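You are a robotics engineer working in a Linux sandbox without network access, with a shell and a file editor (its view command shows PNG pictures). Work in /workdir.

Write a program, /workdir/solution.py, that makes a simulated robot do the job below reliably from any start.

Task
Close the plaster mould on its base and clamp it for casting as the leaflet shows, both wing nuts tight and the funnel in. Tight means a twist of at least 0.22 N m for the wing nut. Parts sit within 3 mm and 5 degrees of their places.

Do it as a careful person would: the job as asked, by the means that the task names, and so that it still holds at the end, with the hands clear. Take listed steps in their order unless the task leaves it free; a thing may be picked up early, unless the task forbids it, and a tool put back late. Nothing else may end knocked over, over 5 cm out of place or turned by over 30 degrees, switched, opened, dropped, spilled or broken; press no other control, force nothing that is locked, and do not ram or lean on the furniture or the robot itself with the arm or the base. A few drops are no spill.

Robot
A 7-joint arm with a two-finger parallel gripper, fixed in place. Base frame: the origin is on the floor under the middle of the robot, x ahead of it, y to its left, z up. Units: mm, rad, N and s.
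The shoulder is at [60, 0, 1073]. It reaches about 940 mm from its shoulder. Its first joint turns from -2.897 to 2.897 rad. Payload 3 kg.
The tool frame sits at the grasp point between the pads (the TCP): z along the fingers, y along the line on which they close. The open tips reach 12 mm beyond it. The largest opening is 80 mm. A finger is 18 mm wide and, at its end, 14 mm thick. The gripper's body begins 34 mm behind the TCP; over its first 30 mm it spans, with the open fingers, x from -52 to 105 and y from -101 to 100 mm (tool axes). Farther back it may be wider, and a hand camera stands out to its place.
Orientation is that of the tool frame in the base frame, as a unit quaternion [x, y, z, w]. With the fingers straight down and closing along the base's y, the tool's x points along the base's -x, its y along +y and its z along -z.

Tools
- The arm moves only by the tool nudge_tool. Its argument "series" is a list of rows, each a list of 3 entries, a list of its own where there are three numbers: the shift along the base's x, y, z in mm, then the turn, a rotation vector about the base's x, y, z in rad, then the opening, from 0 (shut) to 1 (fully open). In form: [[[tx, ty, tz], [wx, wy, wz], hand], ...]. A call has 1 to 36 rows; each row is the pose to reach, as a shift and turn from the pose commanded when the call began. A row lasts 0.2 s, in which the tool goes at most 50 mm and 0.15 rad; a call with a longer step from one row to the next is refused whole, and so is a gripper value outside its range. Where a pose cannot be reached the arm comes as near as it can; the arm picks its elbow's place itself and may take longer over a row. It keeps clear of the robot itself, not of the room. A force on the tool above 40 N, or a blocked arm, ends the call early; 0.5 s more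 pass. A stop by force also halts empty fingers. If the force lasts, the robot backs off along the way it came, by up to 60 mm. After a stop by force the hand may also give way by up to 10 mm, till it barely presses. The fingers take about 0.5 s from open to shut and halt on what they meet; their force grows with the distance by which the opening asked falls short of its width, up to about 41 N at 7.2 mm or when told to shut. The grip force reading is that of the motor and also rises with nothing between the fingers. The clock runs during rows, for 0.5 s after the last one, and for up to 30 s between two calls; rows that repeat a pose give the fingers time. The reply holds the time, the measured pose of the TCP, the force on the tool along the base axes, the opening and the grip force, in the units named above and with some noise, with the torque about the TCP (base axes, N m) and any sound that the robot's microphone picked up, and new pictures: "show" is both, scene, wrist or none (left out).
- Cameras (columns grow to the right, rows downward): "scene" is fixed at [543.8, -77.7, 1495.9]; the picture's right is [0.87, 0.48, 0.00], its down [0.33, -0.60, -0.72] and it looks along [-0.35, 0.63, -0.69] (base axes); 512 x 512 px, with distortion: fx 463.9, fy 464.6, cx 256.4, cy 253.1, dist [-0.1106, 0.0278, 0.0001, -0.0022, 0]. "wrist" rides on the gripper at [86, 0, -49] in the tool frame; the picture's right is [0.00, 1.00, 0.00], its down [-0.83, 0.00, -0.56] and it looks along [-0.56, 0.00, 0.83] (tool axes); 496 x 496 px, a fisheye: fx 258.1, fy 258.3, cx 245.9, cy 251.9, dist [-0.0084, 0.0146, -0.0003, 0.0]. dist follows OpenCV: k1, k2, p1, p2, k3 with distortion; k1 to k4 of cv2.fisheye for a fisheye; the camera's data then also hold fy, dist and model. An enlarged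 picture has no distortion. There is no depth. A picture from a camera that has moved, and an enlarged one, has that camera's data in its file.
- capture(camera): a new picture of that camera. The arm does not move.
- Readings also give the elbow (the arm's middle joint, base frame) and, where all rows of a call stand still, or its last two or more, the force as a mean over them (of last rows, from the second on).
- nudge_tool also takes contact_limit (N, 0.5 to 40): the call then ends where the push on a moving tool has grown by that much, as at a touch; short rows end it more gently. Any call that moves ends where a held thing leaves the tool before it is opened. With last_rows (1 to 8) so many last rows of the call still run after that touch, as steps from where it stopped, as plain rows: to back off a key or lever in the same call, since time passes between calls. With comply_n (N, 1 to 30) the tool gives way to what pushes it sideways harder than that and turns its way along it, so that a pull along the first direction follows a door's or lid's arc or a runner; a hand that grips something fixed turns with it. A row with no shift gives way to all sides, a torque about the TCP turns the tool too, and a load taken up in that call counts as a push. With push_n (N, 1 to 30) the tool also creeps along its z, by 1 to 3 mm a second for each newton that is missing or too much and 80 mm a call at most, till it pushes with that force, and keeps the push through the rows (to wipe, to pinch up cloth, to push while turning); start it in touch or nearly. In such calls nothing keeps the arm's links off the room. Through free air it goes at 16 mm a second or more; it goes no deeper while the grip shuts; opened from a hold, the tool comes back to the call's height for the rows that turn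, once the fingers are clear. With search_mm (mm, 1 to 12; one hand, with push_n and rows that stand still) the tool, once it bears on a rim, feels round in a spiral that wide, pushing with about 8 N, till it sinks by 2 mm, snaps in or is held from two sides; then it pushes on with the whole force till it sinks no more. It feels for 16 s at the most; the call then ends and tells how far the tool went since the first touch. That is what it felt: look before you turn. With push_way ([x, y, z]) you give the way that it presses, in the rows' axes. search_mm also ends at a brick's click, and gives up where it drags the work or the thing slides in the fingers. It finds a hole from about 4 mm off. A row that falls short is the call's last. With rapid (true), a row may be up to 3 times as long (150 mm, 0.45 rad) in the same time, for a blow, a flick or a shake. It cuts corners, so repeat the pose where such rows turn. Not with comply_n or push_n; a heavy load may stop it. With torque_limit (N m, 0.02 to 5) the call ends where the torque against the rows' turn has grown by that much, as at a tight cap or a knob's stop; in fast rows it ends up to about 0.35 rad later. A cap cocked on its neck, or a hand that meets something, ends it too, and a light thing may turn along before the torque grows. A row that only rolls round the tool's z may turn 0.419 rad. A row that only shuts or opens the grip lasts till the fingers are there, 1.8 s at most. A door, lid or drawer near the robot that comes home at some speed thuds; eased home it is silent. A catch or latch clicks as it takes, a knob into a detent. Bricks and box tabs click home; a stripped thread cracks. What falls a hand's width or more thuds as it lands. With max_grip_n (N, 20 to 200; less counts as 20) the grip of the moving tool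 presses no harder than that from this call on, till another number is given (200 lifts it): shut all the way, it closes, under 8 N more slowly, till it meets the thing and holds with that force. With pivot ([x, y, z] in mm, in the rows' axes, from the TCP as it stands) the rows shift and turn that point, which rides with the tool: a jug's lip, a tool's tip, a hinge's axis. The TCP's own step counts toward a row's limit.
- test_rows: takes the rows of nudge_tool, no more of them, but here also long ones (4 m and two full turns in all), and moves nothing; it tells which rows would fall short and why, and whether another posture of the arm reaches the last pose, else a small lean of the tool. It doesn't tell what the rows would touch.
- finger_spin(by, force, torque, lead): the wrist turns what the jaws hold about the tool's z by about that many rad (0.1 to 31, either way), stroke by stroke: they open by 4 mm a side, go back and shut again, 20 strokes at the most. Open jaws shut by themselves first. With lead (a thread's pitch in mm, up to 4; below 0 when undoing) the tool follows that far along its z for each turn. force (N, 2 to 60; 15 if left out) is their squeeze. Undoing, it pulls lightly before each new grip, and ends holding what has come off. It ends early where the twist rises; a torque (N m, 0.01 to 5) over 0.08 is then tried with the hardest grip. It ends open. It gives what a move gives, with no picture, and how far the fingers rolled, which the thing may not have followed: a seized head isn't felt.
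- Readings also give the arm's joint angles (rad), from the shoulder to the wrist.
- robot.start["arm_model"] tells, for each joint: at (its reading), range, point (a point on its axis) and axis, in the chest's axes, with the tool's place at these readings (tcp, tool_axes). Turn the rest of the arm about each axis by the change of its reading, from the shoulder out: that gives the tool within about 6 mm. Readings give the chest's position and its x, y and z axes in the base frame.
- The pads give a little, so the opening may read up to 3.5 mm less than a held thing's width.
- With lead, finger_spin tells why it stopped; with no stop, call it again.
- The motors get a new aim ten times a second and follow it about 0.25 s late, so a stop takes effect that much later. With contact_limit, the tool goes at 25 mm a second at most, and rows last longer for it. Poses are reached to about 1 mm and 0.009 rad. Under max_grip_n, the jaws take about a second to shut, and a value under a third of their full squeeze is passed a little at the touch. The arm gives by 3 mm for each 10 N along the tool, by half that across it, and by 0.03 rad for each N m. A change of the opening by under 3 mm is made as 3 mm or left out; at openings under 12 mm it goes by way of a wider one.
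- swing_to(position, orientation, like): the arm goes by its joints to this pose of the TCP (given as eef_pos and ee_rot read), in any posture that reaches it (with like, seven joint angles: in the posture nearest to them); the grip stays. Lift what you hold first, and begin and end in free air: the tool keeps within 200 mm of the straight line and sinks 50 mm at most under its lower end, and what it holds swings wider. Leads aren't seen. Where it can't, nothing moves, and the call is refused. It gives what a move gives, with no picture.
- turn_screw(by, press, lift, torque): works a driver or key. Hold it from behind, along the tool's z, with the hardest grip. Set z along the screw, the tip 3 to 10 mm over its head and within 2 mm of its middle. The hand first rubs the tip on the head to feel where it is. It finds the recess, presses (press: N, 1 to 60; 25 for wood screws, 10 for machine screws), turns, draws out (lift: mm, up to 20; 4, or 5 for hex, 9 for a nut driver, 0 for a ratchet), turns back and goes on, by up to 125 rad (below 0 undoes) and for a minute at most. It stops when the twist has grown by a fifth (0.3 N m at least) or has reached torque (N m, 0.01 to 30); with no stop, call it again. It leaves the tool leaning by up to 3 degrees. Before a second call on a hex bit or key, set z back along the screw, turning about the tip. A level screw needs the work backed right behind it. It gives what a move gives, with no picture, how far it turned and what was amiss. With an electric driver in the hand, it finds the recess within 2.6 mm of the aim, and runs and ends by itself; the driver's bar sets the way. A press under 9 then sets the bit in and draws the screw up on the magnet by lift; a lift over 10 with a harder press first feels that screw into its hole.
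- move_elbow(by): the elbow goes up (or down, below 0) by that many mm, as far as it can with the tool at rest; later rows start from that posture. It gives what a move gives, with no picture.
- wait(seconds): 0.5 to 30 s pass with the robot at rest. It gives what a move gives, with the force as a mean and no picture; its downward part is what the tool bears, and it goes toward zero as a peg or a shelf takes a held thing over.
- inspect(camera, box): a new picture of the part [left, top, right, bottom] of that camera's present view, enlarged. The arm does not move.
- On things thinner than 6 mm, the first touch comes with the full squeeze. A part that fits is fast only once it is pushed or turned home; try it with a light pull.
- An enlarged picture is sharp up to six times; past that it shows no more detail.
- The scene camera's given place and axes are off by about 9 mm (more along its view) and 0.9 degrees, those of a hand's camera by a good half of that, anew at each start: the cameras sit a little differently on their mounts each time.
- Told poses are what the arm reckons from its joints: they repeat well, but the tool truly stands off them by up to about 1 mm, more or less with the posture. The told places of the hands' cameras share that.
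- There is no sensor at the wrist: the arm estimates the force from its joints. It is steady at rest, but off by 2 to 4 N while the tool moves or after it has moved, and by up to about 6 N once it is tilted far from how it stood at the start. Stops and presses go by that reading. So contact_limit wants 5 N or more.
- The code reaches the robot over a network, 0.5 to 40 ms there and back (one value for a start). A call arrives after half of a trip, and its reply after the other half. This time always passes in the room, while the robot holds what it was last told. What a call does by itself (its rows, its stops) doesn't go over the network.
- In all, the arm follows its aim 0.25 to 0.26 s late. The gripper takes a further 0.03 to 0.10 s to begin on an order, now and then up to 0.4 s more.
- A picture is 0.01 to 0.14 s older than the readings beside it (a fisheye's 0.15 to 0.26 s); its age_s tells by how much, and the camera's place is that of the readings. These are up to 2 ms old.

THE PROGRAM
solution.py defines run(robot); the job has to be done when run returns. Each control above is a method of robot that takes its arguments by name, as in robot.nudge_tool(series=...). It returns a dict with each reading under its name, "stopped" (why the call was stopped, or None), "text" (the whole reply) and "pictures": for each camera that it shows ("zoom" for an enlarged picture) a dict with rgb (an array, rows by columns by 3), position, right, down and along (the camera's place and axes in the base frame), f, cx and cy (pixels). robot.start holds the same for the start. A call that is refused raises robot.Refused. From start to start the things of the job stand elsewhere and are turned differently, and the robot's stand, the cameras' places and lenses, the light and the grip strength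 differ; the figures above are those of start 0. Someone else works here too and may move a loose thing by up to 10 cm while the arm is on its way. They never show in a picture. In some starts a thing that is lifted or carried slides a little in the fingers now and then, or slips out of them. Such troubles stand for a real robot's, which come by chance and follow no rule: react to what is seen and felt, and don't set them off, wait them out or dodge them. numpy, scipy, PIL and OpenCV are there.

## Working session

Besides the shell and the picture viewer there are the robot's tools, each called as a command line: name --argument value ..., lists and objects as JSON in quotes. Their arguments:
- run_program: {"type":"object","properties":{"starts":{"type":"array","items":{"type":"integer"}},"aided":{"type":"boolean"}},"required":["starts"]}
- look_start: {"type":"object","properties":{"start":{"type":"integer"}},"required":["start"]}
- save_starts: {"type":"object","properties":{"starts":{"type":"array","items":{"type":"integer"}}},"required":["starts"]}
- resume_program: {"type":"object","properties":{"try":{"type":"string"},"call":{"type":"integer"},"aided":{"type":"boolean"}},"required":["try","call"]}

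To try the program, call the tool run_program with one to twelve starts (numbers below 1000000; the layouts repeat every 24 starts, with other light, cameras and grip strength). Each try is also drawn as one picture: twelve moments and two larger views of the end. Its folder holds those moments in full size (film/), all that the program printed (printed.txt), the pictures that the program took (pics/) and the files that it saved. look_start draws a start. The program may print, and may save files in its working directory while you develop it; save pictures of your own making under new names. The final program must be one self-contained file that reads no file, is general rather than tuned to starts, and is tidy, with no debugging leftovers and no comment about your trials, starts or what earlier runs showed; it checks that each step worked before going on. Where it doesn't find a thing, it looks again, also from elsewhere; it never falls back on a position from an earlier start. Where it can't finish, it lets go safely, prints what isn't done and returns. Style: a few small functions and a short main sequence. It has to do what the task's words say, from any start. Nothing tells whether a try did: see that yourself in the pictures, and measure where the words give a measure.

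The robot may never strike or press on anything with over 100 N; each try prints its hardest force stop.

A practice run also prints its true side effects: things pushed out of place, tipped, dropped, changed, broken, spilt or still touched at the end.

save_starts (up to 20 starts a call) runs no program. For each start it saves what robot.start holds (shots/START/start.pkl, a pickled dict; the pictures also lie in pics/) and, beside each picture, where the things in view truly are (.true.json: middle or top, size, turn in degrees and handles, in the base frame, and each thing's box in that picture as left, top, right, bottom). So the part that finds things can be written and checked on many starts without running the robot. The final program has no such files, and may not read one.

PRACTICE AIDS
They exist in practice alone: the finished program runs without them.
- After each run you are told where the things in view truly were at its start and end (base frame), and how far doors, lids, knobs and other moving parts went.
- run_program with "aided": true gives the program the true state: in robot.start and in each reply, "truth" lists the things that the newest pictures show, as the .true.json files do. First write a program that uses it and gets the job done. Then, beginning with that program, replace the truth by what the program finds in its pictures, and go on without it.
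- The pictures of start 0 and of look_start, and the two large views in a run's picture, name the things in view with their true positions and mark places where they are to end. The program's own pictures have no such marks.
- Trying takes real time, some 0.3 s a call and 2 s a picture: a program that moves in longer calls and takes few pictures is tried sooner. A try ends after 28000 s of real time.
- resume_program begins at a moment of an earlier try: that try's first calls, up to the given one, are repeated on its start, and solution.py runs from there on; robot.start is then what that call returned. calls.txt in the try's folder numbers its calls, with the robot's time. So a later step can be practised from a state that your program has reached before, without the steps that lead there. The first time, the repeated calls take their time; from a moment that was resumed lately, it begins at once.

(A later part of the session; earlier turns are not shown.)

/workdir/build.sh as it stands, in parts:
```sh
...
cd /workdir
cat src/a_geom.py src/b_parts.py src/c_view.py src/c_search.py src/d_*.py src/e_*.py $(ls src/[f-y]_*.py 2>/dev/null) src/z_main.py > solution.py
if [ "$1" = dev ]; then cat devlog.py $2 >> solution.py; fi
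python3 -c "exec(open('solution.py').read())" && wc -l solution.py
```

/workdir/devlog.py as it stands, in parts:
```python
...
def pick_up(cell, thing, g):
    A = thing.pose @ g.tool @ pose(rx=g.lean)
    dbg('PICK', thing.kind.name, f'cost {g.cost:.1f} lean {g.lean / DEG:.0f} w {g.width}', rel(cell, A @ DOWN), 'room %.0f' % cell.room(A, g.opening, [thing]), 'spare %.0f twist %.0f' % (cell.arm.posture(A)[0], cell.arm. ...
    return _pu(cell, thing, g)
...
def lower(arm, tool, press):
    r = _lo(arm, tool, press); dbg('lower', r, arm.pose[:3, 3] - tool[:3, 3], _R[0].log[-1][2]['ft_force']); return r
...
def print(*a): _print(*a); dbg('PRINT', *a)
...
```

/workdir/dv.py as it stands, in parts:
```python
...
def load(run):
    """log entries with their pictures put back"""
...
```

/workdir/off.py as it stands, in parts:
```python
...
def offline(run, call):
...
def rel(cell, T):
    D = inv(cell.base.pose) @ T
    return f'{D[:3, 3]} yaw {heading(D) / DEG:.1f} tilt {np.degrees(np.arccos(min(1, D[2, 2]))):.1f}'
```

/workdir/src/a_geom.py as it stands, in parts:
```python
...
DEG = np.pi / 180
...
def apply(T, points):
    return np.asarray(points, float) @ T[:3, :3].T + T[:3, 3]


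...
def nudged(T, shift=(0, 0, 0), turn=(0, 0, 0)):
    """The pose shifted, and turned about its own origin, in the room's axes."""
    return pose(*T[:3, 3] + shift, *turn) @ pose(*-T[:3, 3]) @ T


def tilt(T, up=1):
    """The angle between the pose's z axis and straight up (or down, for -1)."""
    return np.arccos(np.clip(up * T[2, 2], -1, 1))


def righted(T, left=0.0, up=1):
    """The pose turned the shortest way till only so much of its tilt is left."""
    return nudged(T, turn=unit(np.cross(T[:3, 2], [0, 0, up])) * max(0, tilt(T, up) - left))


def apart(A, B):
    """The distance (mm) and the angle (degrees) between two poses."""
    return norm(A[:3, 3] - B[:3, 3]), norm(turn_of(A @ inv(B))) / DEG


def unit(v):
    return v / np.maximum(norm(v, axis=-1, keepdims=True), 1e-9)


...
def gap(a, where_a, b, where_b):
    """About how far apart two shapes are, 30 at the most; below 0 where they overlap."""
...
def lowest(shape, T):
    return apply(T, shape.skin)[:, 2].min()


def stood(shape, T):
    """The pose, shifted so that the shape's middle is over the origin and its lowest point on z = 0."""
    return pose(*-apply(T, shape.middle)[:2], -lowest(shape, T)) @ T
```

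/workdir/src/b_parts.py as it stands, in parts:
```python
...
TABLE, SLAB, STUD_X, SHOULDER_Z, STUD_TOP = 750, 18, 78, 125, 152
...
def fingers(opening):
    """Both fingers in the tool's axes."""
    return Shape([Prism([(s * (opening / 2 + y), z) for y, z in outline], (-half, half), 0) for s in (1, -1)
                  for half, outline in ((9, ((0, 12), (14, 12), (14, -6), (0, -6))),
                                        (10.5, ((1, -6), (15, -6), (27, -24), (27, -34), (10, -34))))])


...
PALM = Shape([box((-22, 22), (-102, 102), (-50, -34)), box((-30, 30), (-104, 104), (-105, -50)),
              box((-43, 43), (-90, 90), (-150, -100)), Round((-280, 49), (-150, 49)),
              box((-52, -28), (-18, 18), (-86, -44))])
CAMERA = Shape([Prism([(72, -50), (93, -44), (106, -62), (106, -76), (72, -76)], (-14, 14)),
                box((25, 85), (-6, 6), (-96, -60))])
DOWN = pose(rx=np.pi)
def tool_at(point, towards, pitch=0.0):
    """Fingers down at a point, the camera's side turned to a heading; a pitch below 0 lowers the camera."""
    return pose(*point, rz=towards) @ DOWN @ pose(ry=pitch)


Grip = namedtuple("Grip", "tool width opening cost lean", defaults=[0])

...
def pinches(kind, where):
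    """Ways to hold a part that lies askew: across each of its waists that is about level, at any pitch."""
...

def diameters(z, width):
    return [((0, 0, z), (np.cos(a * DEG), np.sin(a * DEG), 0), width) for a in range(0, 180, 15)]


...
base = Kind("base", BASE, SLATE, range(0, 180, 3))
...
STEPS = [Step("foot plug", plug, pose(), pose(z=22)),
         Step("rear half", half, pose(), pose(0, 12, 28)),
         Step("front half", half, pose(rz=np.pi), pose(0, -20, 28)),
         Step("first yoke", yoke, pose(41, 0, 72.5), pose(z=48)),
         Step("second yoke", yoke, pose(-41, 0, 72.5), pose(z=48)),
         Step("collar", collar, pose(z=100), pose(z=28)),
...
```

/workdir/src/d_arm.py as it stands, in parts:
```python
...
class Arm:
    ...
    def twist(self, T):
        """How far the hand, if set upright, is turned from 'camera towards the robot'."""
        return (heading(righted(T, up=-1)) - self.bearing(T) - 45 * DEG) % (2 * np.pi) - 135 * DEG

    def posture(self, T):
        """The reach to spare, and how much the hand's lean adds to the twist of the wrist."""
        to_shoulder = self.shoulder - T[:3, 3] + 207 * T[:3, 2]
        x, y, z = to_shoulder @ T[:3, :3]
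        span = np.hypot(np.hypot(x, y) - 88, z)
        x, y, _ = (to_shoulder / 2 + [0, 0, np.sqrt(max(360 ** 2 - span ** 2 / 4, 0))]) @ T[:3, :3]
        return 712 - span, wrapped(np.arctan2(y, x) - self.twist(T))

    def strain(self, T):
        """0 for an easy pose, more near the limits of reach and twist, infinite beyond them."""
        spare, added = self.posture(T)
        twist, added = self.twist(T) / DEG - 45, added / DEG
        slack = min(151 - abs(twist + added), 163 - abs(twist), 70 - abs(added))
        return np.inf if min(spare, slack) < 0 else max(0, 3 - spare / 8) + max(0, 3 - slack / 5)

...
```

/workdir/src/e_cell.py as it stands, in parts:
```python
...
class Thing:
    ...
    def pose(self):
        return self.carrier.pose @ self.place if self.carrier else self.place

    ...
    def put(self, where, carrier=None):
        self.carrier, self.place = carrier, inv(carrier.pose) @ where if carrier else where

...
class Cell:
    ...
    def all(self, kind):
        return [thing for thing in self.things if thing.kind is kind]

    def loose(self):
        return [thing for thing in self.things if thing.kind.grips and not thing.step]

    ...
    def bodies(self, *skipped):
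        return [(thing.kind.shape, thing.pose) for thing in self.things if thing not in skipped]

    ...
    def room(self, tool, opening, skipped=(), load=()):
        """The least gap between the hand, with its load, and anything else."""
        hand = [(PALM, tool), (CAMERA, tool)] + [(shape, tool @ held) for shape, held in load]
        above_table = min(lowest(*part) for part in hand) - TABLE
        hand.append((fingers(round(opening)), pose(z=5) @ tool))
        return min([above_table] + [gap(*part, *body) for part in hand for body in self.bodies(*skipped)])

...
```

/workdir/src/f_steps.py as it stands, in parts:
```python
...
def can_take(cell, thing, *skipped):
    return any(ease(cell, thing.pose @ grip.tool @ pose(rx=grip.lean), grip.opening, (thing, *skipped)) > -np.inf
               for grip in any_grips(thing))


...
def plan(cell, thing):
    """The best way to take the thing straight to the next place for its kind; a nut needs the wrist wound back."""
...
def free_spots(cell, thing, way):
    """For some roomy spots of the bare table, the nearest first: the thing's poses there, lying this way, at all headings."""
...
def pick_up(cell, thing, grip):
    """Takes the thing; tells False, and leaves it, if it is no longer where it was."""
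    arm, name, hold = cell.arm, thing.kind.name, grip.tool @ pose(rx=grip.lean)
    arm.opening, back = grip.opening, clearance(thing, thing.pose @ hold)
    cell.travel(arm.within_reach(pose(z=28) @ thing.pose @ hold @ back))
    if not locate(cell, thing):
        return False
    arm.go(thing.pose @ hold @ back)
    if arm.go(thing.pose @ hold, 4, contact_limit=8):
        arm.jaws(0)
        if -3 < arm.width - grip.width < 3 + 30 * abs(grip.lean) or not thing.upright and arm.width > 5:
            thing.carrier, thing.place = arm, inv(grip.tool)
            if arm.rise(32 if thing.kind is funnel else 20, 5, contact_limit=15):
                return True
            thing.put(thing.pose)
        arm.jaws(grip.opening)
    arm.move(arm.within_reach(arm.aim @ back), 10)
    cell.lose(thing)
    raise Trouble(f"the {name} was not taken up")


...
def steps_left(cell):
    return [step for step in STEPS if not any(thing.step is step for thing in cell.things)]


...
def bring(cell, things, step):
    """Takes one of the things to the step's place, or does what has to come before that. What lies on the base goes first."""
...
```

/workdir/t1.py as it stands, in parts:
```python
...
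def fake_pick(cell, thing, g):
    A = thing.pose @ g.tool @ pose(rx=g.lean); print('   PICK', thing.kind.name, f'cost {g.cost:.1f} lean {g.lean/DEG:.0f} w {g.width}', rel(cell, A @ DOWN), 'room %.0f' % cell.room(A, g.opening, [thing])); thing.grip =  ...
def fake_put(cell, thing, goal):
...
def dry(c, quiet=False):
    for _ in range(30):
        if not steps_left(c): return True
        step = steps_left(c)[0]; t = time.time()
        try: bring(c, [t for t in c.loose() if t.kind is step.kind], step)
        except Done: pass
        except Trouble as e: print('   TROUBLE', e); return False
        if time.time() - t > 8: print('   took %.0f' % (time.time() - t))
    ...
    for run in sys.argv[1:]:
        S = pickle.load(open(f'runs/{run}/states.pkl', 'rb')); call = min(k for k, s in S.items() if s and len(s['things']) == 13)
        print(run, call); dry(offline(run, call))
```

```bash
cd /workdir && cat > t2.py <<'E'
import t1
from off import *
c = offline('022_start9', 305); [t for t in c.loose() if t.kind is nut and t.upright][0].step = STEPS[7]
for t in c.things: print(t.kind.name, rel(c, t.pose), t.step and t.step.name)
n = [t for t in c.loose() if t.kind is nut][0]
print(n.pose, rel(c, pose(*c.arm.shoulder)))
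for g in pinches(nut, n.pose):
    A = n.pose @ g.tool
    print(g.width, f'{g.cost:.1f}', rel(c, A @ DOWN), 'post', np.round(c.arm.posture(A), 1), 'tw %.0f' % (c.arm.twist(A) / DEG), 'strain %.1f' % c.arm.strain(A), 'room', [round(c.room(A @ pose(z=b / A[2, 2]), g.opening, [n])) for b in (0, 20, 42)])
E
python3 t2.py
```

```text
base [-0.  0.  0.] yaw 0.0 tilt 0.0 None
leaflet [ 12.3 305.2 -17.2] yaw -5.4 tilt 0.0 None
bar [ -0.1   0.4 125.7] yaw -0.0 tilt 0.3 clamp bar
rest [-226.5  -30.7  -17.5] yaw 164.4 tilt 0.0 None
mould half [-0.4 -0.2 -0.1] yaw -0.1 tilt 0.0 rear half
mould half [ 0.   0.7 -0.3] yaw -179.8 tilt 0.1 front half
yoke [40.   1.  71.9] yaw -179.2 tilt 0.2 first yoke
yoke [-41.2   1.1  71.6] yaw 179.8 tilt 0.2 second yoke
collar [-0.5  0.4 99.7] yaw -0.3 tilt 0.2 collar
plug [-0.2  0.7 -0.3] yaw 105.2 tilt 0.1 foot plug
funnel [-274.1  -17.2   12.5] yaw 164.4 tilt 0.0 None
wing nut [-78.1   0.1 141.9] yaw -46.2 tilt 0.2 first wing nut
wing nut [-172.7   56.5  -10.2] yaw -64.6 tilt 89.9 None
[[ -0.3  -0.1   0.9 384.6]
 [ -0.9  -0.3  -0.3 727.9]
 [  0.3  -0.9   0.  758.8]
 [  0.    0.    0.    1. ]] [ 113.7 -687.4  303.4] yaw 45.1 tilt 0.0
40 5.2 [-158.2   63.4   -3. ] yaw 25.4 tilt 35.0 post [-29.7   0.2] tw 96 strain inf room [-24, -24, -23]
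40 4.7 [-158.2   63.4   -3.3] yaw 25.4 tilt 25.0 post [-20.2   0.1] tw 96 strain inf room [-18, -20, -19]
40 4.2 [-158.2   63.4   -4.1] yaw 25.4 tilt 15.0 post [-12.8   0.1] tw 96 strain inf room [-16, -23, -18]
40 3.6 [-158.2   63.4   -5.3] yaw 25.4 tilt 5.0 post [-7.5  0. ] tw 96 strain inf room [-17, -19, -18]
40 3.6 [-158.2   63.4   -5.3] yaw 25.4 tilt 5.0 post [-4.3 -0. ] tw 96 strain inf room [-4, -4, -2]
40 4.2 [-158.2   63.4   -4.1] yaw 25.4 tilt 15.0 post [-3.2 -0.1] tw 96 strain inf room [9, 12, 14]
40 4.7 [-158.2   63.4   -3.3] yaw 25.4 tilt 25.0 post [-4.5 -0.2] tw 96 strain inf room [4, 19, 20]
40 5.2 [-158.2   63.4   -3. ] yaw 25.4 tilt 35.0 post [-8.1 -0.2] tw 96 strain inf room [0, 6, 6]
40 5.6 [-158.2   63.4   -3.1] yaw 25.4 tilt 45.0 post [-14.   -0.3] tw 96 strain inf room [-7, -3, -9]
40 5.9 [-158.2   63.4   -3.7] yaw 25.4 tilt 55.0 post [-22.1  -0.4] tw 96 strain inf room [-24, -12, -12]
40 5.2 [-158.2   63.4   -3. ] yaw -154.6 tilt 35.0 post [-8.1 -0.2] tw -84 strain inf room [-9, -8, -12]
40 4.7 [-158.2   63.4   -3.3] yaw -154.6 tilt 25.0 post [-4.5 -0.2] tw -84 strain inf room [-3, -9, -11]
40 4.2 [-158.2   63.4   -4.1] yaw -154.6 tilt 15.0 post [-3.2 -0.1] tw -84 strain inf room [-3, -8, 3]
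40 3.6 [-158.2   63.4   -5.3] yaw -154.6 tilt 5.0 post [-4.3 -0. ] tw -84 strain inf room [-4, -4, -2]
40 3.6 [-158.2   63.4   -5.3] yaw -154.6 tilt 5.0 post [-7.5  0. ] tw -84 strain inf room [-17, -19, -18]
40 4.2 [-158.2   63.4   -4.1] yaw -154.6 tilt 15.0 post [-12.8   0.1] tw -84 strain inf room [-16, -23, -18]
40 4.7 [-158.2   63.4   -3.3] yaw -154.6 tilt 25.0 post [-20.2   0.1] tw -84 strain inf room [-18, -20, -19]
40 5.2 [-158.2   63.4   -3. ] yaw -154.6 tilt 35.0 post [-29.7   0.2] tw -84 strain inf room [-24, -24, -23]
40 5.6 [-158.2   63.4   -3.1] yaw -154.6 tilt 45.0 post [-40.9   0.2] tw -84 strain inf room [-25, -25, -26]
40 5.9 [-158.2   63.4   -3.7] yaw -154.5 tilt 55.0 post [-53.6   0.3] tw -84 strain inf room [-25, -24, -17]
18 2.6 [-164.6   60.4   -3. ] yaw 115.4 tilt 35.0 post [-136.3   -0. ] tw 185 strain inf room [-1, 14, 30]
18 2.2 [-164.6   60.4   -3.3] yaw 115.4 tilt 25.0 post [-97.2  -0. ] tw 185 strain inf room [4, 8, 24]
18 1.6 [-164.6   60.4   -4.1] yaw 115.4 tilt 15.0 post [-58.7  -0. ] tw 185 strain inf room [1, 5, 20]
18 1.0 [-164.6   60.4   -5.3] yaw 115.4 tilt 5.0 post [-22.2  -0. ] tw 185 strain inf room [0, 3, 18]
18 1.0 [-164.6   60.4   -5.3] yaw 115.5 tilt 5.0 post [11.2  0. ] tw 185 strain 2.5 room [0, 2, 9]
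18 1.6 [-164.6   60.4   -4.1] yaw 115.5 tilt 15.0 post [39.9  0. ] tw 185 strain 1.1 room [-7, -15, -16]
18 2.2 [-164.6   60.4   -3.3] yaw 115.5 tilt 25.0 post [62.2  0.1] tw 185 strain 1.5 room [-12, -25, -25]
18 2.6 [-164.6   60.4   -3. ] yaw 115.5 tilt 35.0 post [76.6  0.2] tw 185 strain 2.6 room [-25, -25, -25]
18 3.0 [-164.6   60.4   -3.2] yaw 115.5 tilt 45.0 post [82.2  0.5] tw 185 strain inf room [-25, -24, -27]
18 3.3 [-164.6   60.4   -3.7] yaw 115.5 tilt 55.0 post [78.7  2.3] tw 185 strain inf room [-24, -25, -23]
18 2.6 [-164.6   60.4   -3. ] yaw 115.4 tilt 35.0 post [-136.2   -0. ] tw 185 strain inf room [-1, 13, 30]
18 2.2 [-164.6   60.4   -3.3] yaw 115.4 tilt 25.0 post [-97.2  -0. ] tw 185 strain inf room [4, 8, 24]
18 1.6 [-164.6   60.4   -4. ] yaw 115.4 tilt 15.0 post [-58.7  -0. ] tw 185 strain inf room [1, 5, 20]
18 1.0 [-164.6   60.4   -5.2] yaw 115.4 tilt 5.0 post [-22.1  -0. ] tw 185 strain inf room [0, 3, 18]
18 1.0 [-164.6   60.4   -5.2] yaw 115.5 tilt 5.0 post [11.2  0. ] tw 185 strain 2.4 room [0, 2, 9]
18 1.6 [-164.6   60.4   -4. ] yaw 115.5 tilt 15.0 post [39.9  0. ] tw 185 strain 1.1 room [-7, -15, -16]
18 2.2 [-164.6   60.4   -3.3] yaw 115.5 tilt 25.0 post [62.2  0.1] tw 185 strain 1.5 room [-12, -25, -25]
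18 2.6 [-164.6   60.4   -3. ] yaw 115.5 tilt 35.0 post [76.6  0.2] tw 185 strain 2.6 room [-25, -25, -25]
18 3.0 [-164.6   60.4   -3.1] yaw 115.6 tilt 45.0 post [82.2  0.5] tw 185 strain inf room [-25, -24, -27]
18 3.3 [-164.6   60.4   -3.7] yaw 115.6 tilt 55.0 post [78.7  2.3] tw 185 strain inf room [-24, -26, -23]
18 2.6 [-164.6   60.4   -3. ] yaw -64.5 tilt 35.0 post [76.6  0.2] tw 5 strain 0.0 room [-25, -25, -25]
18 2.2 [-164.6   60.4   -3.3] yaw -64.5 tilt 25.0 post [62.2  0.1] tw 5 strain 0.0 room [-12, -25, -25]
18 1.6 [-164.6   60.4   -4.1] yaw -64.5 tilt 15.0 post [39.9  0. ] tw 5 strain 0.0 room [-7, -15, -16]
18 1.0 [-164.6   60.4   -5.3] yaw -64.5 tilt 5.0 post [11.2  0. ] tw 5 strain 1.6 room [0, 2, 9]
18 1.0 [-164.6   60.4   -5.3] yaw -64.6 tilt 5.0 post [-22.2  -0. ] tw 5 strain inf room [0, 3, 15]
18 1.6 [-164.6   60.4   -4.1] yaw -64.6 tilt 15.0 post [-58.7  -0. ] tw 5 strain inf room [1, 5, 19]
18 2.2 [-164.6   60.4   -3.3] yaw -64.6 tilt 25.0 post [-97.2  -0. ] tw 5 strain inf room [4, 8, 24]
18 2.6 [-164.6   60.4   -3. ] yaw -64.6 tilt 35.0 post [-136.3   -0. ] tw 5 strain inf room [7, 14, 30]
18 3.0 [-164.6   60.4   -3.2] yaw -64.6 tilt 45.0 post [-174.7    0. ] tw 5 strain inf room [10, 21, 30]
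18 3.3 [-164.6   60.4   -3.7] yaw -64.6 tilt 55.0 post [-211.4    0. ] tw 5 strain inf room [-2, 12, 0]
18 2.6 [-164.6   60.4   -3. ] yaw -64.5 tilt 35.0 post [76.6  0.2] tw 5 strain 0.0 room [-25, -25, -25]
18 2.2 [-164.6   60.4   -3.3] yaw -64.5 tilt 25.0 post [62.2  0.1] tw 5 strain 0.0 room [-12, -25, -25]
18 1.6 [-164.6   60.4   -4. ] yaw -64.5 tilt 15.0 post [39.9  0. ] tw 5 strain 0.0 room [-7, -15, -16]
18 1.0 [-164.6   60.4   -5.2] yaw -64.5 tilt 5.0 post [11.2  0. ] tw 5 strain 1.6 room [0, 2, 9]
18 1.0 [-164.6   60.4   -5.2] yaw -64.6 tilt 5.0 post [-22.1  -0. ] tw 5 strain inf room [0, 3, 15]
18 1.6 [-164.6   60.4   -4. ] yaw -64.6 tilt 15.0 post [-58.7  -0. ] tw 5 strain inf room [1, 5, 19]
18 2.2 [-164.6   60.4   -3.3] yaw -64.6 tilt 25.0 post [-97.2  -0. ] tw 5 strain inf room [4, 8, 24]
18 2.6 [-164.6   60.4   -3. ] yaw -64.6 tilt 35.0 post [-136.2   -0. ] tw 5 strain inf room [7, 13, 30]
18 3.0 [-164.6   60.4   -3.1] yaw -64.7 tilt 45.0 post [-174.6    0. ] tw 5 strain inf room [10, 21, 30]
18 3.3 [-164.6   60.4   -3.7] yaw -64.7 tilt 55.0 post [-211.4    0. ] tw 5 strain inf room [-2, 13, 0]
```

```bash
cd /workdir && python3 - <<'E'
import re
p='src/b_parts.py'; s=open(p).read()
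a=s.index('Grip = namedtuple'); b=s.index('def diameters')
s=s[:a]+'''# The tool's pose on the part before the jaws shut, and after: a part that is taken askew turns into line with them.
Grip = namedtuple("Grip", "start tool width opening cost")


def grips(width, play, points, headings, pitches=(0, 12, -12, 24, -24, 36, -36), cost=0.0):
    """Ways to hold an upright part; a pitched hand is raised so that its fingertips come no lower."""
    found = []
    for (i, point), towards, pitch in product(enumerate(points), headings, np.multiply(pitches, DEG)):
        tool = pose(z=9 * abs(np.sin(pitch)) + 12 * np.cos(pitch) - 12) @ tool_at(point, towards * DEG, pitch)
        found.append(Grip(tool, tool, width, width + 2 * play, cost + abs(pitch) / (8 * DEG) + i / 2))
    return found


def leaning(plain, leans, play):
    """The grips with the hand leant sideways, to reach farther."""
    return [Grip(grip.tool @ pose(rx=side * lean * DEG), grip.tool, grip.width, min(78, grip.width + 2 * play), grip.cost + lean / 3)
            for grip in plain for lean in leans for side in (1, -1)]


def pinches(kind, where):
    """Ways to hold a part that has fallen over: across each of its waists that is about level, at any pitch."""
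    found, floor = [], lowest(kind.shape, where)
    for point, axis, width in kind.waists:
        across = where[:3, :3] @ axis
        slope, towards = np.arcsin(np.clip(across[2], -1, 1)), np.arctan2(across[1], across[0])
        leans = {0, round(slope, 1)} if abs(slope) < 0.5 else ()
        for side, lean, pitch, skew in product((1, -1), leans, range(-35, 56, 10), (0, 0.45, -0.45)):
            opening = min(78, width + (26 if skew else 14))
            tool = tool_at(apply(where, point), towards + side * np.pi / 2, pitch * DEG)
            tool = nudged(tool, turn=lean * unit(np.cross(across, [0, 0, 1])))
            lift = max(0, floor + 1.2 - lowest(fingers(opening), tool))
            start, tool = (inv(where) @ nudged(tool, (0, 0, lift), (0, 0, turn)) for turn in (skew, 0))
            hand = [(PALM, start), (CAMERA, start)] + [(fingers(opening), start @ pose(z=-back)) for back in (0, 12)]
            if lift < 9 and all(gap(*part, kind.shape, np.eye(4)) > 1 for part in hand):
                cost = abs(pitch) / 25 + lift / 6 + 4 * abs(slope) + 4 * abs(slope - lean) + 12 * abs(skew)
                found.append(Grip(start, tool, width, opening, cost))
    return found


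'''+s[b:]
open(p,'w').write(s)
p='src/f_steps.py'; s=open(p).read()
s=s.replace('thing.kind.name, grip.tool @ pose(rx=grip.lean)','thing.kind.name, grip.start').replace('grip.tool @ pose(rx=grip.lean)','grip.start').replace('3 + 30 * abs(grip.lean)','3 + apart(hold, grip.tool)[1] / 2')
open(p,'w').write(s)
for p in 'devlog.py','t1.py':
    s=open(p).read().replace('g.tool @ pose(rx=g.lean)','g.start').replace('{g.lean / DEG:.0f}','{apart(g.start, g.tool)[1]:.0f}').replace('{g.lean/DEG:.0f}','{apart(g.start, g.tool)[1]:.0f}'); open(p,'w').write(s)
E
grep -n "lean" src/f_steps.py devlog.py t1.py | cut -c1-120
cat > t2.py <<'E'
import t1
from off import *
c = offline('022_start9', 305); [t for t in c.loose() if t.kind is nut and t.upright][0].step = STEPS[7]; t1.dry(c)
E
time python3 t2.py
```

```text
src/f_steps.py:193:    Tells whether there was a way. One that still lies there is laid so that the hand can lean sidewa
devlog.py:102:    dbg('PICK', thing.kind.name, f'cost {g.cost:.1f} lean {apart(g.start, g.tool)[1]:.0f} w {g.width}', re
t1.py:4:    A = thing.pose @ g.start; print('   PICK', thing.kind.name, f'cost {g.cost:.1f} lean {apart(g.start, g.tool)
   TROUBLE there is no way to take the wing nut
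real	0m2.342s
user	0m2.396s
sys	0m0.092s
```

```bash
cd /workdir && cat > t3.py <<'E'
from off import *
c = offline('022_start9', 305); [t for t in c.loose() if t.kind is nut and t.upright][0].step = STEPS[7]
n = [t for t in c.loose() if t.kind is nut][0]
for g in pinches(nut, n.pose):
    A = n.pose @ g.start
    if c.arm.strain(A) < 99 and tilt(A,-1) < 20*DEG and abs(c.arm.twist(A)) < 1.5:
        hand = [(PALM, A), (CAMERA, A), (fingers(g.opening), pose(z=5) @ A)]
        w = min((gap(*p, t.kind.shape, t.pose), t.kind.name, i) for i, p in enumerate(hand) for t in c.things if t is not n)
        print(g.width, f'{g.cost:.1f}', rel(c, A @ DOWN), 'strain %.1f' % c.arm.strain(A), 'room', [round(c.room(A @ pose(z=b / A[2, 2]), g.opening, [n])) for b in (0, 20, 42)], w[1:])
E
python3 t3.py
```

```text
40 9.6 [-158.2   63.4   -4.1] yaw -0.4 tilt 15.0 strain 1.9 room [-8, -18, -21] ('bar', 0)
40 9.6 [-158.2   63.4   -4.1] yaw -128.8 tilt 15.0 strain 0.8 room [-9, -7, -11] ('bar', 0)
40 9.0 [-158.2   63.4   -5.3] yaw -128.8 tilt 5.0 strain 2.7 room [-13, -13, -17] ('bar', 0)
18 1.6 [-164.6   60.4   -4.1] yaw -64.5 tilt 15.0 strain 0.0 room [-7, -15, -16] ('bar', 0)
18 7.0 [-164.6   60.4   -4.1] yaw -38.8 tilt 15.0 strain 0.0 room [-11, -12, -12] ('base', 1)
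18 7.0 [-164.6   60.4   -4.1] yaw -90.3 tilt 15.0 strain 0.0 room [-14, -20, -19] ('bar', 0)
18 1.0 [-164.6   60.4   -5.3] yaw -64.5 tilt 5.0 strain 1.6 room [0, 2, 9] ('funnel', 0)
18 6.4 [-164.6   60.4   -5.3] yaw -38.8 tilt 5.0 strain 1.9 room [-10, -11, -11] ('base', 1)
18 6.4 [-164.6   60.4   -5.3] yaw -90.3 tilt 5.0 strain 1.7 room [-14, -16, -14] ('bar', 0)
```

```bash
cd /workdir && python3 - <<'E'
p='src/b_parts.py'; s=open(p).read()
s=s.replace('''        for side, lean, pitch, skew in product((1, -1), leans, range(-35, 56, 10), (0, 0.45, -0.45)):
            opening = min(78, width + (26 if skew else 14))
''','''        for side, lean, pitch, (skew, aside) in product((1, -1), leans, range(-35, 56, 10), OFF_CENTRE):
            opening = min(78, width + 14 + 28 * abs(skew) + 2 * abs(aside))
''').replace('''            start, tool = (inv(where) @ nudged(tool, (0, 0, lift), (0, 0, turn)) for turn in (skew, 0))
''','''            tool = pose(z=lift) @ tool
            start, tool = inv(where) @ nudged(tool, aside * unit(across * [1, 1, 0]), (0, 0, skew)), inv(where) @ tool
''').replace("+ 12 * abs(skew)\n","+ 12 * abs(skew) + abs(aside) / 4\n").replace('''def pinches(''','''OFF_CENTRE = (0, 0), (0.45, 0), (-0.45, 0), (0, 18), (0, -18)


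def pinches(''')
open(p,'w').write(s)
E
python3 t2.py
cat > mc.py <<'E'
"""mc.py step-index... : planner coverage for fallen parts"""
import t1, off, io, contextlib, time, sys
from off import *
LY = {'wing nut': [pose(ry=19*DEG) @ pose(rx=np.pi/2), pose(ry=-19*DEG) @ pose(rx=np.pi/2), pose(rx=np.pi)],
      'yoke': [pose(ry=np.pi/2), pose(ry=np.pi/2), pose(ry=np.pi), pose()], 'funnel': [pose(rx=np.pi), pose(rx=68*DEG), pose(rx=68*DEG)],
      'collar': [pose(), pose(rx=np.pi/2)], 'bar': [pose(), pose(rx=np.pi/2)], 'plug': [pose(), pose(rx=np.pi), pose(rx=np.pi/2)], 'mould half': [pose()]}
def upto(c, k):
    for _ in range(30):
        step = steps_left(c)[0] if steps_left(c) else None
        if step is None or STEPS.index(step) >= k: return True
        try: bring(c, [t for t in c.loose() if t.kind is step.kind], step)
        except t1.Done: pass
        except Trouble: return False
        if _ > k + 5: return False
rng = np.random.default_rng(1); N = int(sys.argv[1])
for k in map(int, sys.argv[2:]):
    res = []
    for st in (0, 1, 3, 4, 5, 6, 7, 8, 9, 10):
        run = f'018_start{st}'; S = pickle.load(open(f'runs/{run}/states.pkl', 'rb')); call = min(k_ for k_, s in S.items() if s and len(s['things']) == 13)
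        c = offline(run, call)
        with contextlib.redirect_stdout(io.StringIO()): upto(c, k)
        snap = [(t.carrier, t.place, t.step) for t in c.things]; step = STEPS[k]
        for n in range(N):
            for t, s in zip(c.things, snap): t.carrier, t.place, t.step = s
            th = max((t for t in c.loose() if t.kind is step.kind), key=lambda t: plan(c, t)[0]); a, b = th.middle, (c.base.pose @ step.place)[:3, 3]
            while True:
                way = rng.integers(len(LY[th.kind.name])); p = a + rng.random() * (b - a) + rng.normal(0, 45, 3); L = stood(th.kind.shape, pose(rz=rng.random() * 6.28) @ LY[th.kind.name][way])
                q = apply(inv(c.base.pose), p); on = abs(q[0]) < 100 and abs(q[1]) < 85
                T = pose(p[0], p[1], TABLE + (SLAB - 1.7) * on) @ L
                if q[1] > -190 and all(gap(th.kind.shape, T, s, w) > 0 for s, w in c.bodies(th)): break
            th.put(T); out = io.StringIO(); t0 = time.time(); rs = rel(c, T); first = can_take(c, th); r = norm(T[:2, 3] - c.arm.shoulder[:2])
            with contextlib.redirect_stdout(out): ok = upto(c, k + 1 + (k in (3, 7)))
            res.append(ok)
            if not ok: print('  no', st, way, rs, f'r {r:.0f}', 'take', first, 'moves', out.getvalue().count('PUT'), f'{time.time() - t0:.0f}s', flush=True)
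    print(STEPS[k].name, sum(res), 'of', len(res), flush=True)
E
(timeout 550 python3 mc.py 3 7 > mc7.txt &  timeout 550 python3 mc.py 2 9 3 > mc9.txt; wait); cat mc7.txt mc9.txt
```

```text
< truncated: earlier output is in /tmp/bash_jobs.1000/8768569f4d26/stdout >
38.2   -2.9] yaw 24.6 tilt 15.0 room 5
   PUT [-168.9   12.7   -9. ] yaw -50.5 tilt 89.9 tool [-156.5   22.9   -2.9] yaw 39.5 tilt 15.0
   PICK wing nut cost 4.2 lean 0 w 40 [-156.5   22.9   -2.9] yaw 39.5 tilt 15.0 room 7
   PUT [-170.5   15.3   -9. ] yaw -65.6 tilt 89.9 tool [-155.9   21.9   -2.9] yaw 24.4 tilt 15.0
   PICK wing nut cost 8.7 lean 0 w 40 [-163.3   38.3   -2.9] yaw 24.4 tilt 15.0 room 5
   PUT [-168.9   12.7   -9. ] yaw -50.7 tilt 89.9 tool [-156.5   22.9   -2.9] yaw 39.3 tilt 15.0
   PICK wing nut cost 4.2 lean 0 w 40 [-156.5   22.9   -2.9] yaw 39.3 tilt 15.0 room 7
   PUT [-170.5   15.3   -9. ] yaw -65.8 tilt 89.9 tool [-155.9   21.8   -2.9] yaw 24.2 tilt 15.0
   PICK wing nut cost 8.7 lean 0 w 40 [-163.3   38.3   -2.9] yaw 24.2 tilt 15.0 room 5
   PUT [-168.9   12.8   -9. ] yaw -50.9 tilt 89.9 tool [-156.5   22.8   -2.9] yaw 39.1 tilt 15.0
   PICK wing nut cost 4.2 lean 0 w 40 [-156.5   22.8   -2.9] yaw 39.1 tilt 15.0 room 7
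   PUT [-170.5   15.3   -9. ] yaw -66.0 tilt 89.9 tool [-155.9   21.8   -2.9] yaw 24.0 tilt 15.0
   PICK wing nut cost 8.7 lean 0 w 40 [-163.2   38.3   -2.9] yaw 24.0 tilt 15.0 room 5
   PUT [-168.9   12.8   -9. ] yaw -51.1 tilt 89.9 tool [-156.5   22.8   -2.9] yaw 38.9 tilt 15.0
   PICK wing nut cost 4.2 lean 0 w 40 [-156.5   22.8   -2.9] yaw 38.9 tilt 15.0 room 7
   PUT [-170.5   15.4   -9. ] yaw -66.2 tilt 89.9 tool [-155.9   21.8   -2.9] yaw 23.8 tilt 15.0
   PICK wing nut cost 8.7 lean 0 w 40 [-163.1   38.3   -2.9] yaw 23.8 tilt 15.0 room 5
   PUT [-169.    12.8   -9. ] yaw -51.3 tilt 89.9 tool [-156.5   22.8   -2.9] yaw 38.7 tilt 15.0
   PICK wing nut cost 4.2 lean 0 w 40 [-156.5   22.8   -2.9] yaw 38.7 tilt 15.0 room 7
   PUT [-170.5   15.4   -9. ] yaw -66.4 tilt 89.9 tool [-155.9   21.8   -2.9] yaw 23.6 tilt 15.0
   PICK wing nut cost 8.7 lean 0 w 40 [-163.1   38.3   -2.9] yaw 23.6 tilt 15.0 room 5
   PUT [-169.    12.8   -9. ] yaw -51.5 tilt 89.9 tool [-156.5   22.8   -2.9] yaw 38.5 tilt 15.0
   PICK wing nut cost 4.2 lean 0 w 40 [-156.5   22.8   -2.9] yaw 38.5 tilt 15.0 room 6
   PUT [-170.6   15.4   -9. ] yaw -66.6 tilt 89.9 tool [-155.9   21.8   -2.9] yaw 23.4 tilt 15.0
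   PICK wing nut cost 8.7 lean 0 w 40 [-163.    38.3   -2.9] yaw 23.4 tilt 15.0 room 5
   PUT [-169.    12.9   -9. ] yaw -51.8 tilt 89.9 tool [-156.5   22.8   -2.9] yaw 38.2 tilt 15.0
   PICK wing nut cost 4.2 lean 0 w 40 [-156.5   22.8   -2.9] yaw 38.2 tilt 15.0 room 6
   PUT [-170.6   15.5   -9. ] yaw -66.9 tilt 89.9 tool [-155.9   21.8   -2.9] yaw 23.1 tilt 15.0
   PICK wing nut cost 8.7 lean 0 w 40 [-162.9   38.3   -2.9] yaw 23.1 tilt 15.0 room 5
   PUT [-169.1   12.9   -9. ] yaw -52.0 tilt 89.9 tool [-156.5   22.8   -2.9] yaw 38.0 tilt 15.0
   PICK wing nut cost 4.2 lean 0 w 40 [-156.5   22.8   -2.9] yaw 38.0 tilt 15.0 room 6
   PUT [-170.6   15.5   -9. ] yaw -67.1 tilt 89.9 tool [-155.9   21.8   -2.9] yaw 22.9 tilt 15.0
   PICK wing nut cost 8.7 lean 0 w 40 [-162.9   38.3   -2.9] yaw 22.9 tilt 15.0 room 5
   PUT [-169.1   12.9   -9. ] yaw -52.2 tilt 89.9 tool [-156.4   22.8   -2.9] yaw 37.8 tilt 15.0
   PICK wing nut cost 4.2 lean 0 w 40 [-156.4   22.8   -2.9] yaw 37.8 tilt 15.0 room 6
   PUT [-170.6   15.6   -9. ] yaw -67.3 tilt 89.9 tool [-155.9   21.7   -2.9] yaw 22.7 tilt 15.0
   PICK wing nut cost 8.7 lean 0 w 40 [-162.8   38.3   -2.9] yaw 22.7 tilt 15.0 room 4
   PUT [-169.1   13.    -9. ] yaw -52.4 tilt 89.9 tool [-156.4   22.8   -2.9] yaw 37.6 tilt 15.0
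   PICK wing nut cost 4.2 lean 0 w 40 [-156.4   22.8   -2.9] yaw 37.6 tilt 15.0 room 6
   PUT [-170.6   15.6   -9. ] yaw -67.5 tilt 89.9 tool [-155.8   21.7   -2.9] yaw 22.5 tilt 15.0
   PICK wing nut cost 8.7 lean 0 w 40 [-162.7   38.4   -2.9] yaw 22.5 tilt 15.0 room 4
   PUT [-169.1   13.    -9. ] yaw -52.6 tilt 89.9 tool [-156.4   22.7   -2.9] yaw 37.4 tilt 15.0
   PICK wing nut cost 4.2 lean 0 w 40 [-156.4   22.7   -2.9] yaw 37.4 tilt 15.0 room 6
   PUT [-170.6   15.6   -9. ] yaw -67.7 tilt 89.9 tool [-155.8   21.7   -2.9] yaw 22.3 tilt 15.0
Still running in the background as job /tmp/bash_jobs.1000/8768569f4d26 (pid 4461).Traceback (most recent call last):
  File "/workdir/mc.py", line 25, in <module>
    th = max((t for t in c.loose() if t.kind is step.kind), key=lambda t: plan(c, t)[0]); a, b = th.middle, (c.base.pose @ step.place)[:3, 3]
ValueError: max() iterable argument is empty
```

```bash
cd /workdir && sleep 20; kill -- -4461 2>/dev/null; cat mc7.txt mc9.txt; head -5 /tmp/bash_jobs.1000/8768569f4d26/stdout; cat > t3.py <<'E'
from off import *
c = offline('022_start9', 305); [t for t in c.loose() if t.kind is nut and t.upright][0].step = STEPS[7]
n = [t for t in c.loose() if t.kind is nut][0]
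for sp in free_spots(c, n, righted(n.pose)): print(rel(c, sp[0]), norm(sp[0][:2, 3] - c.arm.shoulder[:2]).round())
E
python3 t3.py
```

```text
  no 0 1 [-135.9  -55.    -9.9] yaw -12.6 tilt 90.0 r 626 take False moves 1 13s
  no 1 2 [-118.2  -90.5    4.8] yaw 122.5 tilt 180.0 r 548 take False moves 0 6s
  no 1 2 [-125.8    4.     4.8] yaw 121.3 tilt 180.0 r 638 take False moves 0 3s
  no 3 2 [-134.9   38.3    4.5] yaw -135.2 tilt 180.0 r 689 take True moves 15 134s
  no 1 0 [-219.3 -123.4   21.8] yaw -53.9 tilt 180.0 r 571 take False moves 0 2s
   PICK wing nut cost 8.7 lean 0 w 40 [-150.5   47.1   -4.1] yaw 25.4 tilt 15.0 room 9
   PUT [-168.8   12.6   -9. ] yaw -49.7 tilt 89.9 tool [-156.6   22.9   -2.9] yaw 40.3 tilt 15.0
   PICK wing nut cost 4.2 lean 0 w 40 [-156.6   22.9   -2.9] yaw 40.3 tilt 15.0 room 7
   PUT [-170.4   15.1   -9. ] yaw -64.8 tilt 89.9 tool [-155.9   21.9   -2.9] yaw 25.2 tilt 15.0
   PICK wing nut cost 4.2 lean 0 w 40 [-155.9   21.9   -2.9] yaw 25.2 tilt 15.0 room 2
[-160.   20.  -18.] yaw -128.2 tilt 0.0 758.0
[-260.  -120.   -18.1] yaw -128.2 tilt 0.0 679.0
[-180.  -120.   -18.1] yaw -128.2 tilt 0.0 639.0
[-320.   -80.   -18.1] yaw -128.2 tilt 0.0 746.0
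[180.   60.  -17.9] yaw -128.2 tilt 0.0 750.0
[180. -20. -18.] yaw -128.2 tilt 0.0 670.0
```

```bash
cd /workdir && for d in runs/01[4-8]_start*; do n=$(grep -n "left the tool" $d/dbg.txt 2>/dev/null | cut -d: -f1); for k in $n; do echo "$d $(head -$k $d/dbg.txt | grep PICK | tail -1 | cut -c1-30) | $(sed -n ${k}p $d/dbg.txt | sed 's/stopped.* F/F/' | cut -c1-90)"; done; done
```

```text
runs/016_start11  | [250]    F [0.8, 2.2, -0.2]
runs/018_start1 [330] PICK wing nut cost 0.0 l | [337]    F [-3.3, 0.8, -0.7] Mz -0.27 [451.4, 440.7, 965.4]
runs/018_start1 [330] PICK wing nut cost 0.0 l | [337] PRINT Trying again, as the arm was stopped on its way (stopped in row 5: the held th
runs/018_start1 [330] PICK wing nut cost 0.0 l | <run_path>.Trouble: the arm was stopped on its way (stopped in row 5: the held thing left 
runs/018_start10 [103] PICK collar cost 0.0 lea | [110]    F [-1.1, -2.2, 1.1] Mz -0.09 [134.5, 644.5, 819.3]
runs/018_start10 [103] PICK collar cost 0.0 lea | [110] PRINT Trying again, as the arm was stopped on its way (stopped in row 5: the held th
runs/018_start10 [103] PICK collar cost 0.0 lea | <run_path>.Trouble: the arm was stopped on its way (stopped in row 5: the held thing left 
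runs/018_start4 [282] PICK wing nut cost 0.0 l | [288]    F [-1.4, -0.4, -0.3] Mz -0.1 [160.5, 586.7, 790.0]
runs/018_start5 [37] PICK mould half cost 10.5 | [44]    F [-0.1, -1.3, -1.1] Mz -0.2 [181.0, 796.9, 906.9]
runs/018_start5 [37] PICK mould half cost 10.5 | [44] PRINT Trying again, as the arm was stopped on its way (stopped in row 6: the held thi
runs/018_start5 [37] PICK mould half cost 10.5 | <run_path>.Trouble: the arm was stopped on its way (stopped in row 6: the held thing left 
runs/018_start6 [82] PICK plug cost 0.0 lean 0 | [89]    F [1.5, -1.7, -0.9] Mz -0.09 [559.1, 497.6, 844.2]
runs/018_start6 [82] PICK plug cost 0.0 lean 0 | [89] PRINT Trying again, as the arm was stopped on its way (stopped in row 5: the held thi
runs/018_start6 [82] PICK plug cost 0.0 lean 0 | <run_path>.Trouble: the arm was stopped on its way (stopped in row 5: the held thing left 
runs/018_start9 [162] PICK wing nut cost 0.0 l | [169]    F [-1.2, -0.2, 0.8] Mz 0.0 [368.1, 647.5, 942.1]
runs/018_start9 [162] PICK wing nut cost 0.0 l | [169] PRINT Trying again, as the arm was stopped on its way (stopped in row 15: the held t
runs/018_start9 [162] PICK wing nut cost 0.0 l | <run_path>.Trouble: the arm was stopped on its way (stopped in row 15: the held thing left
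```

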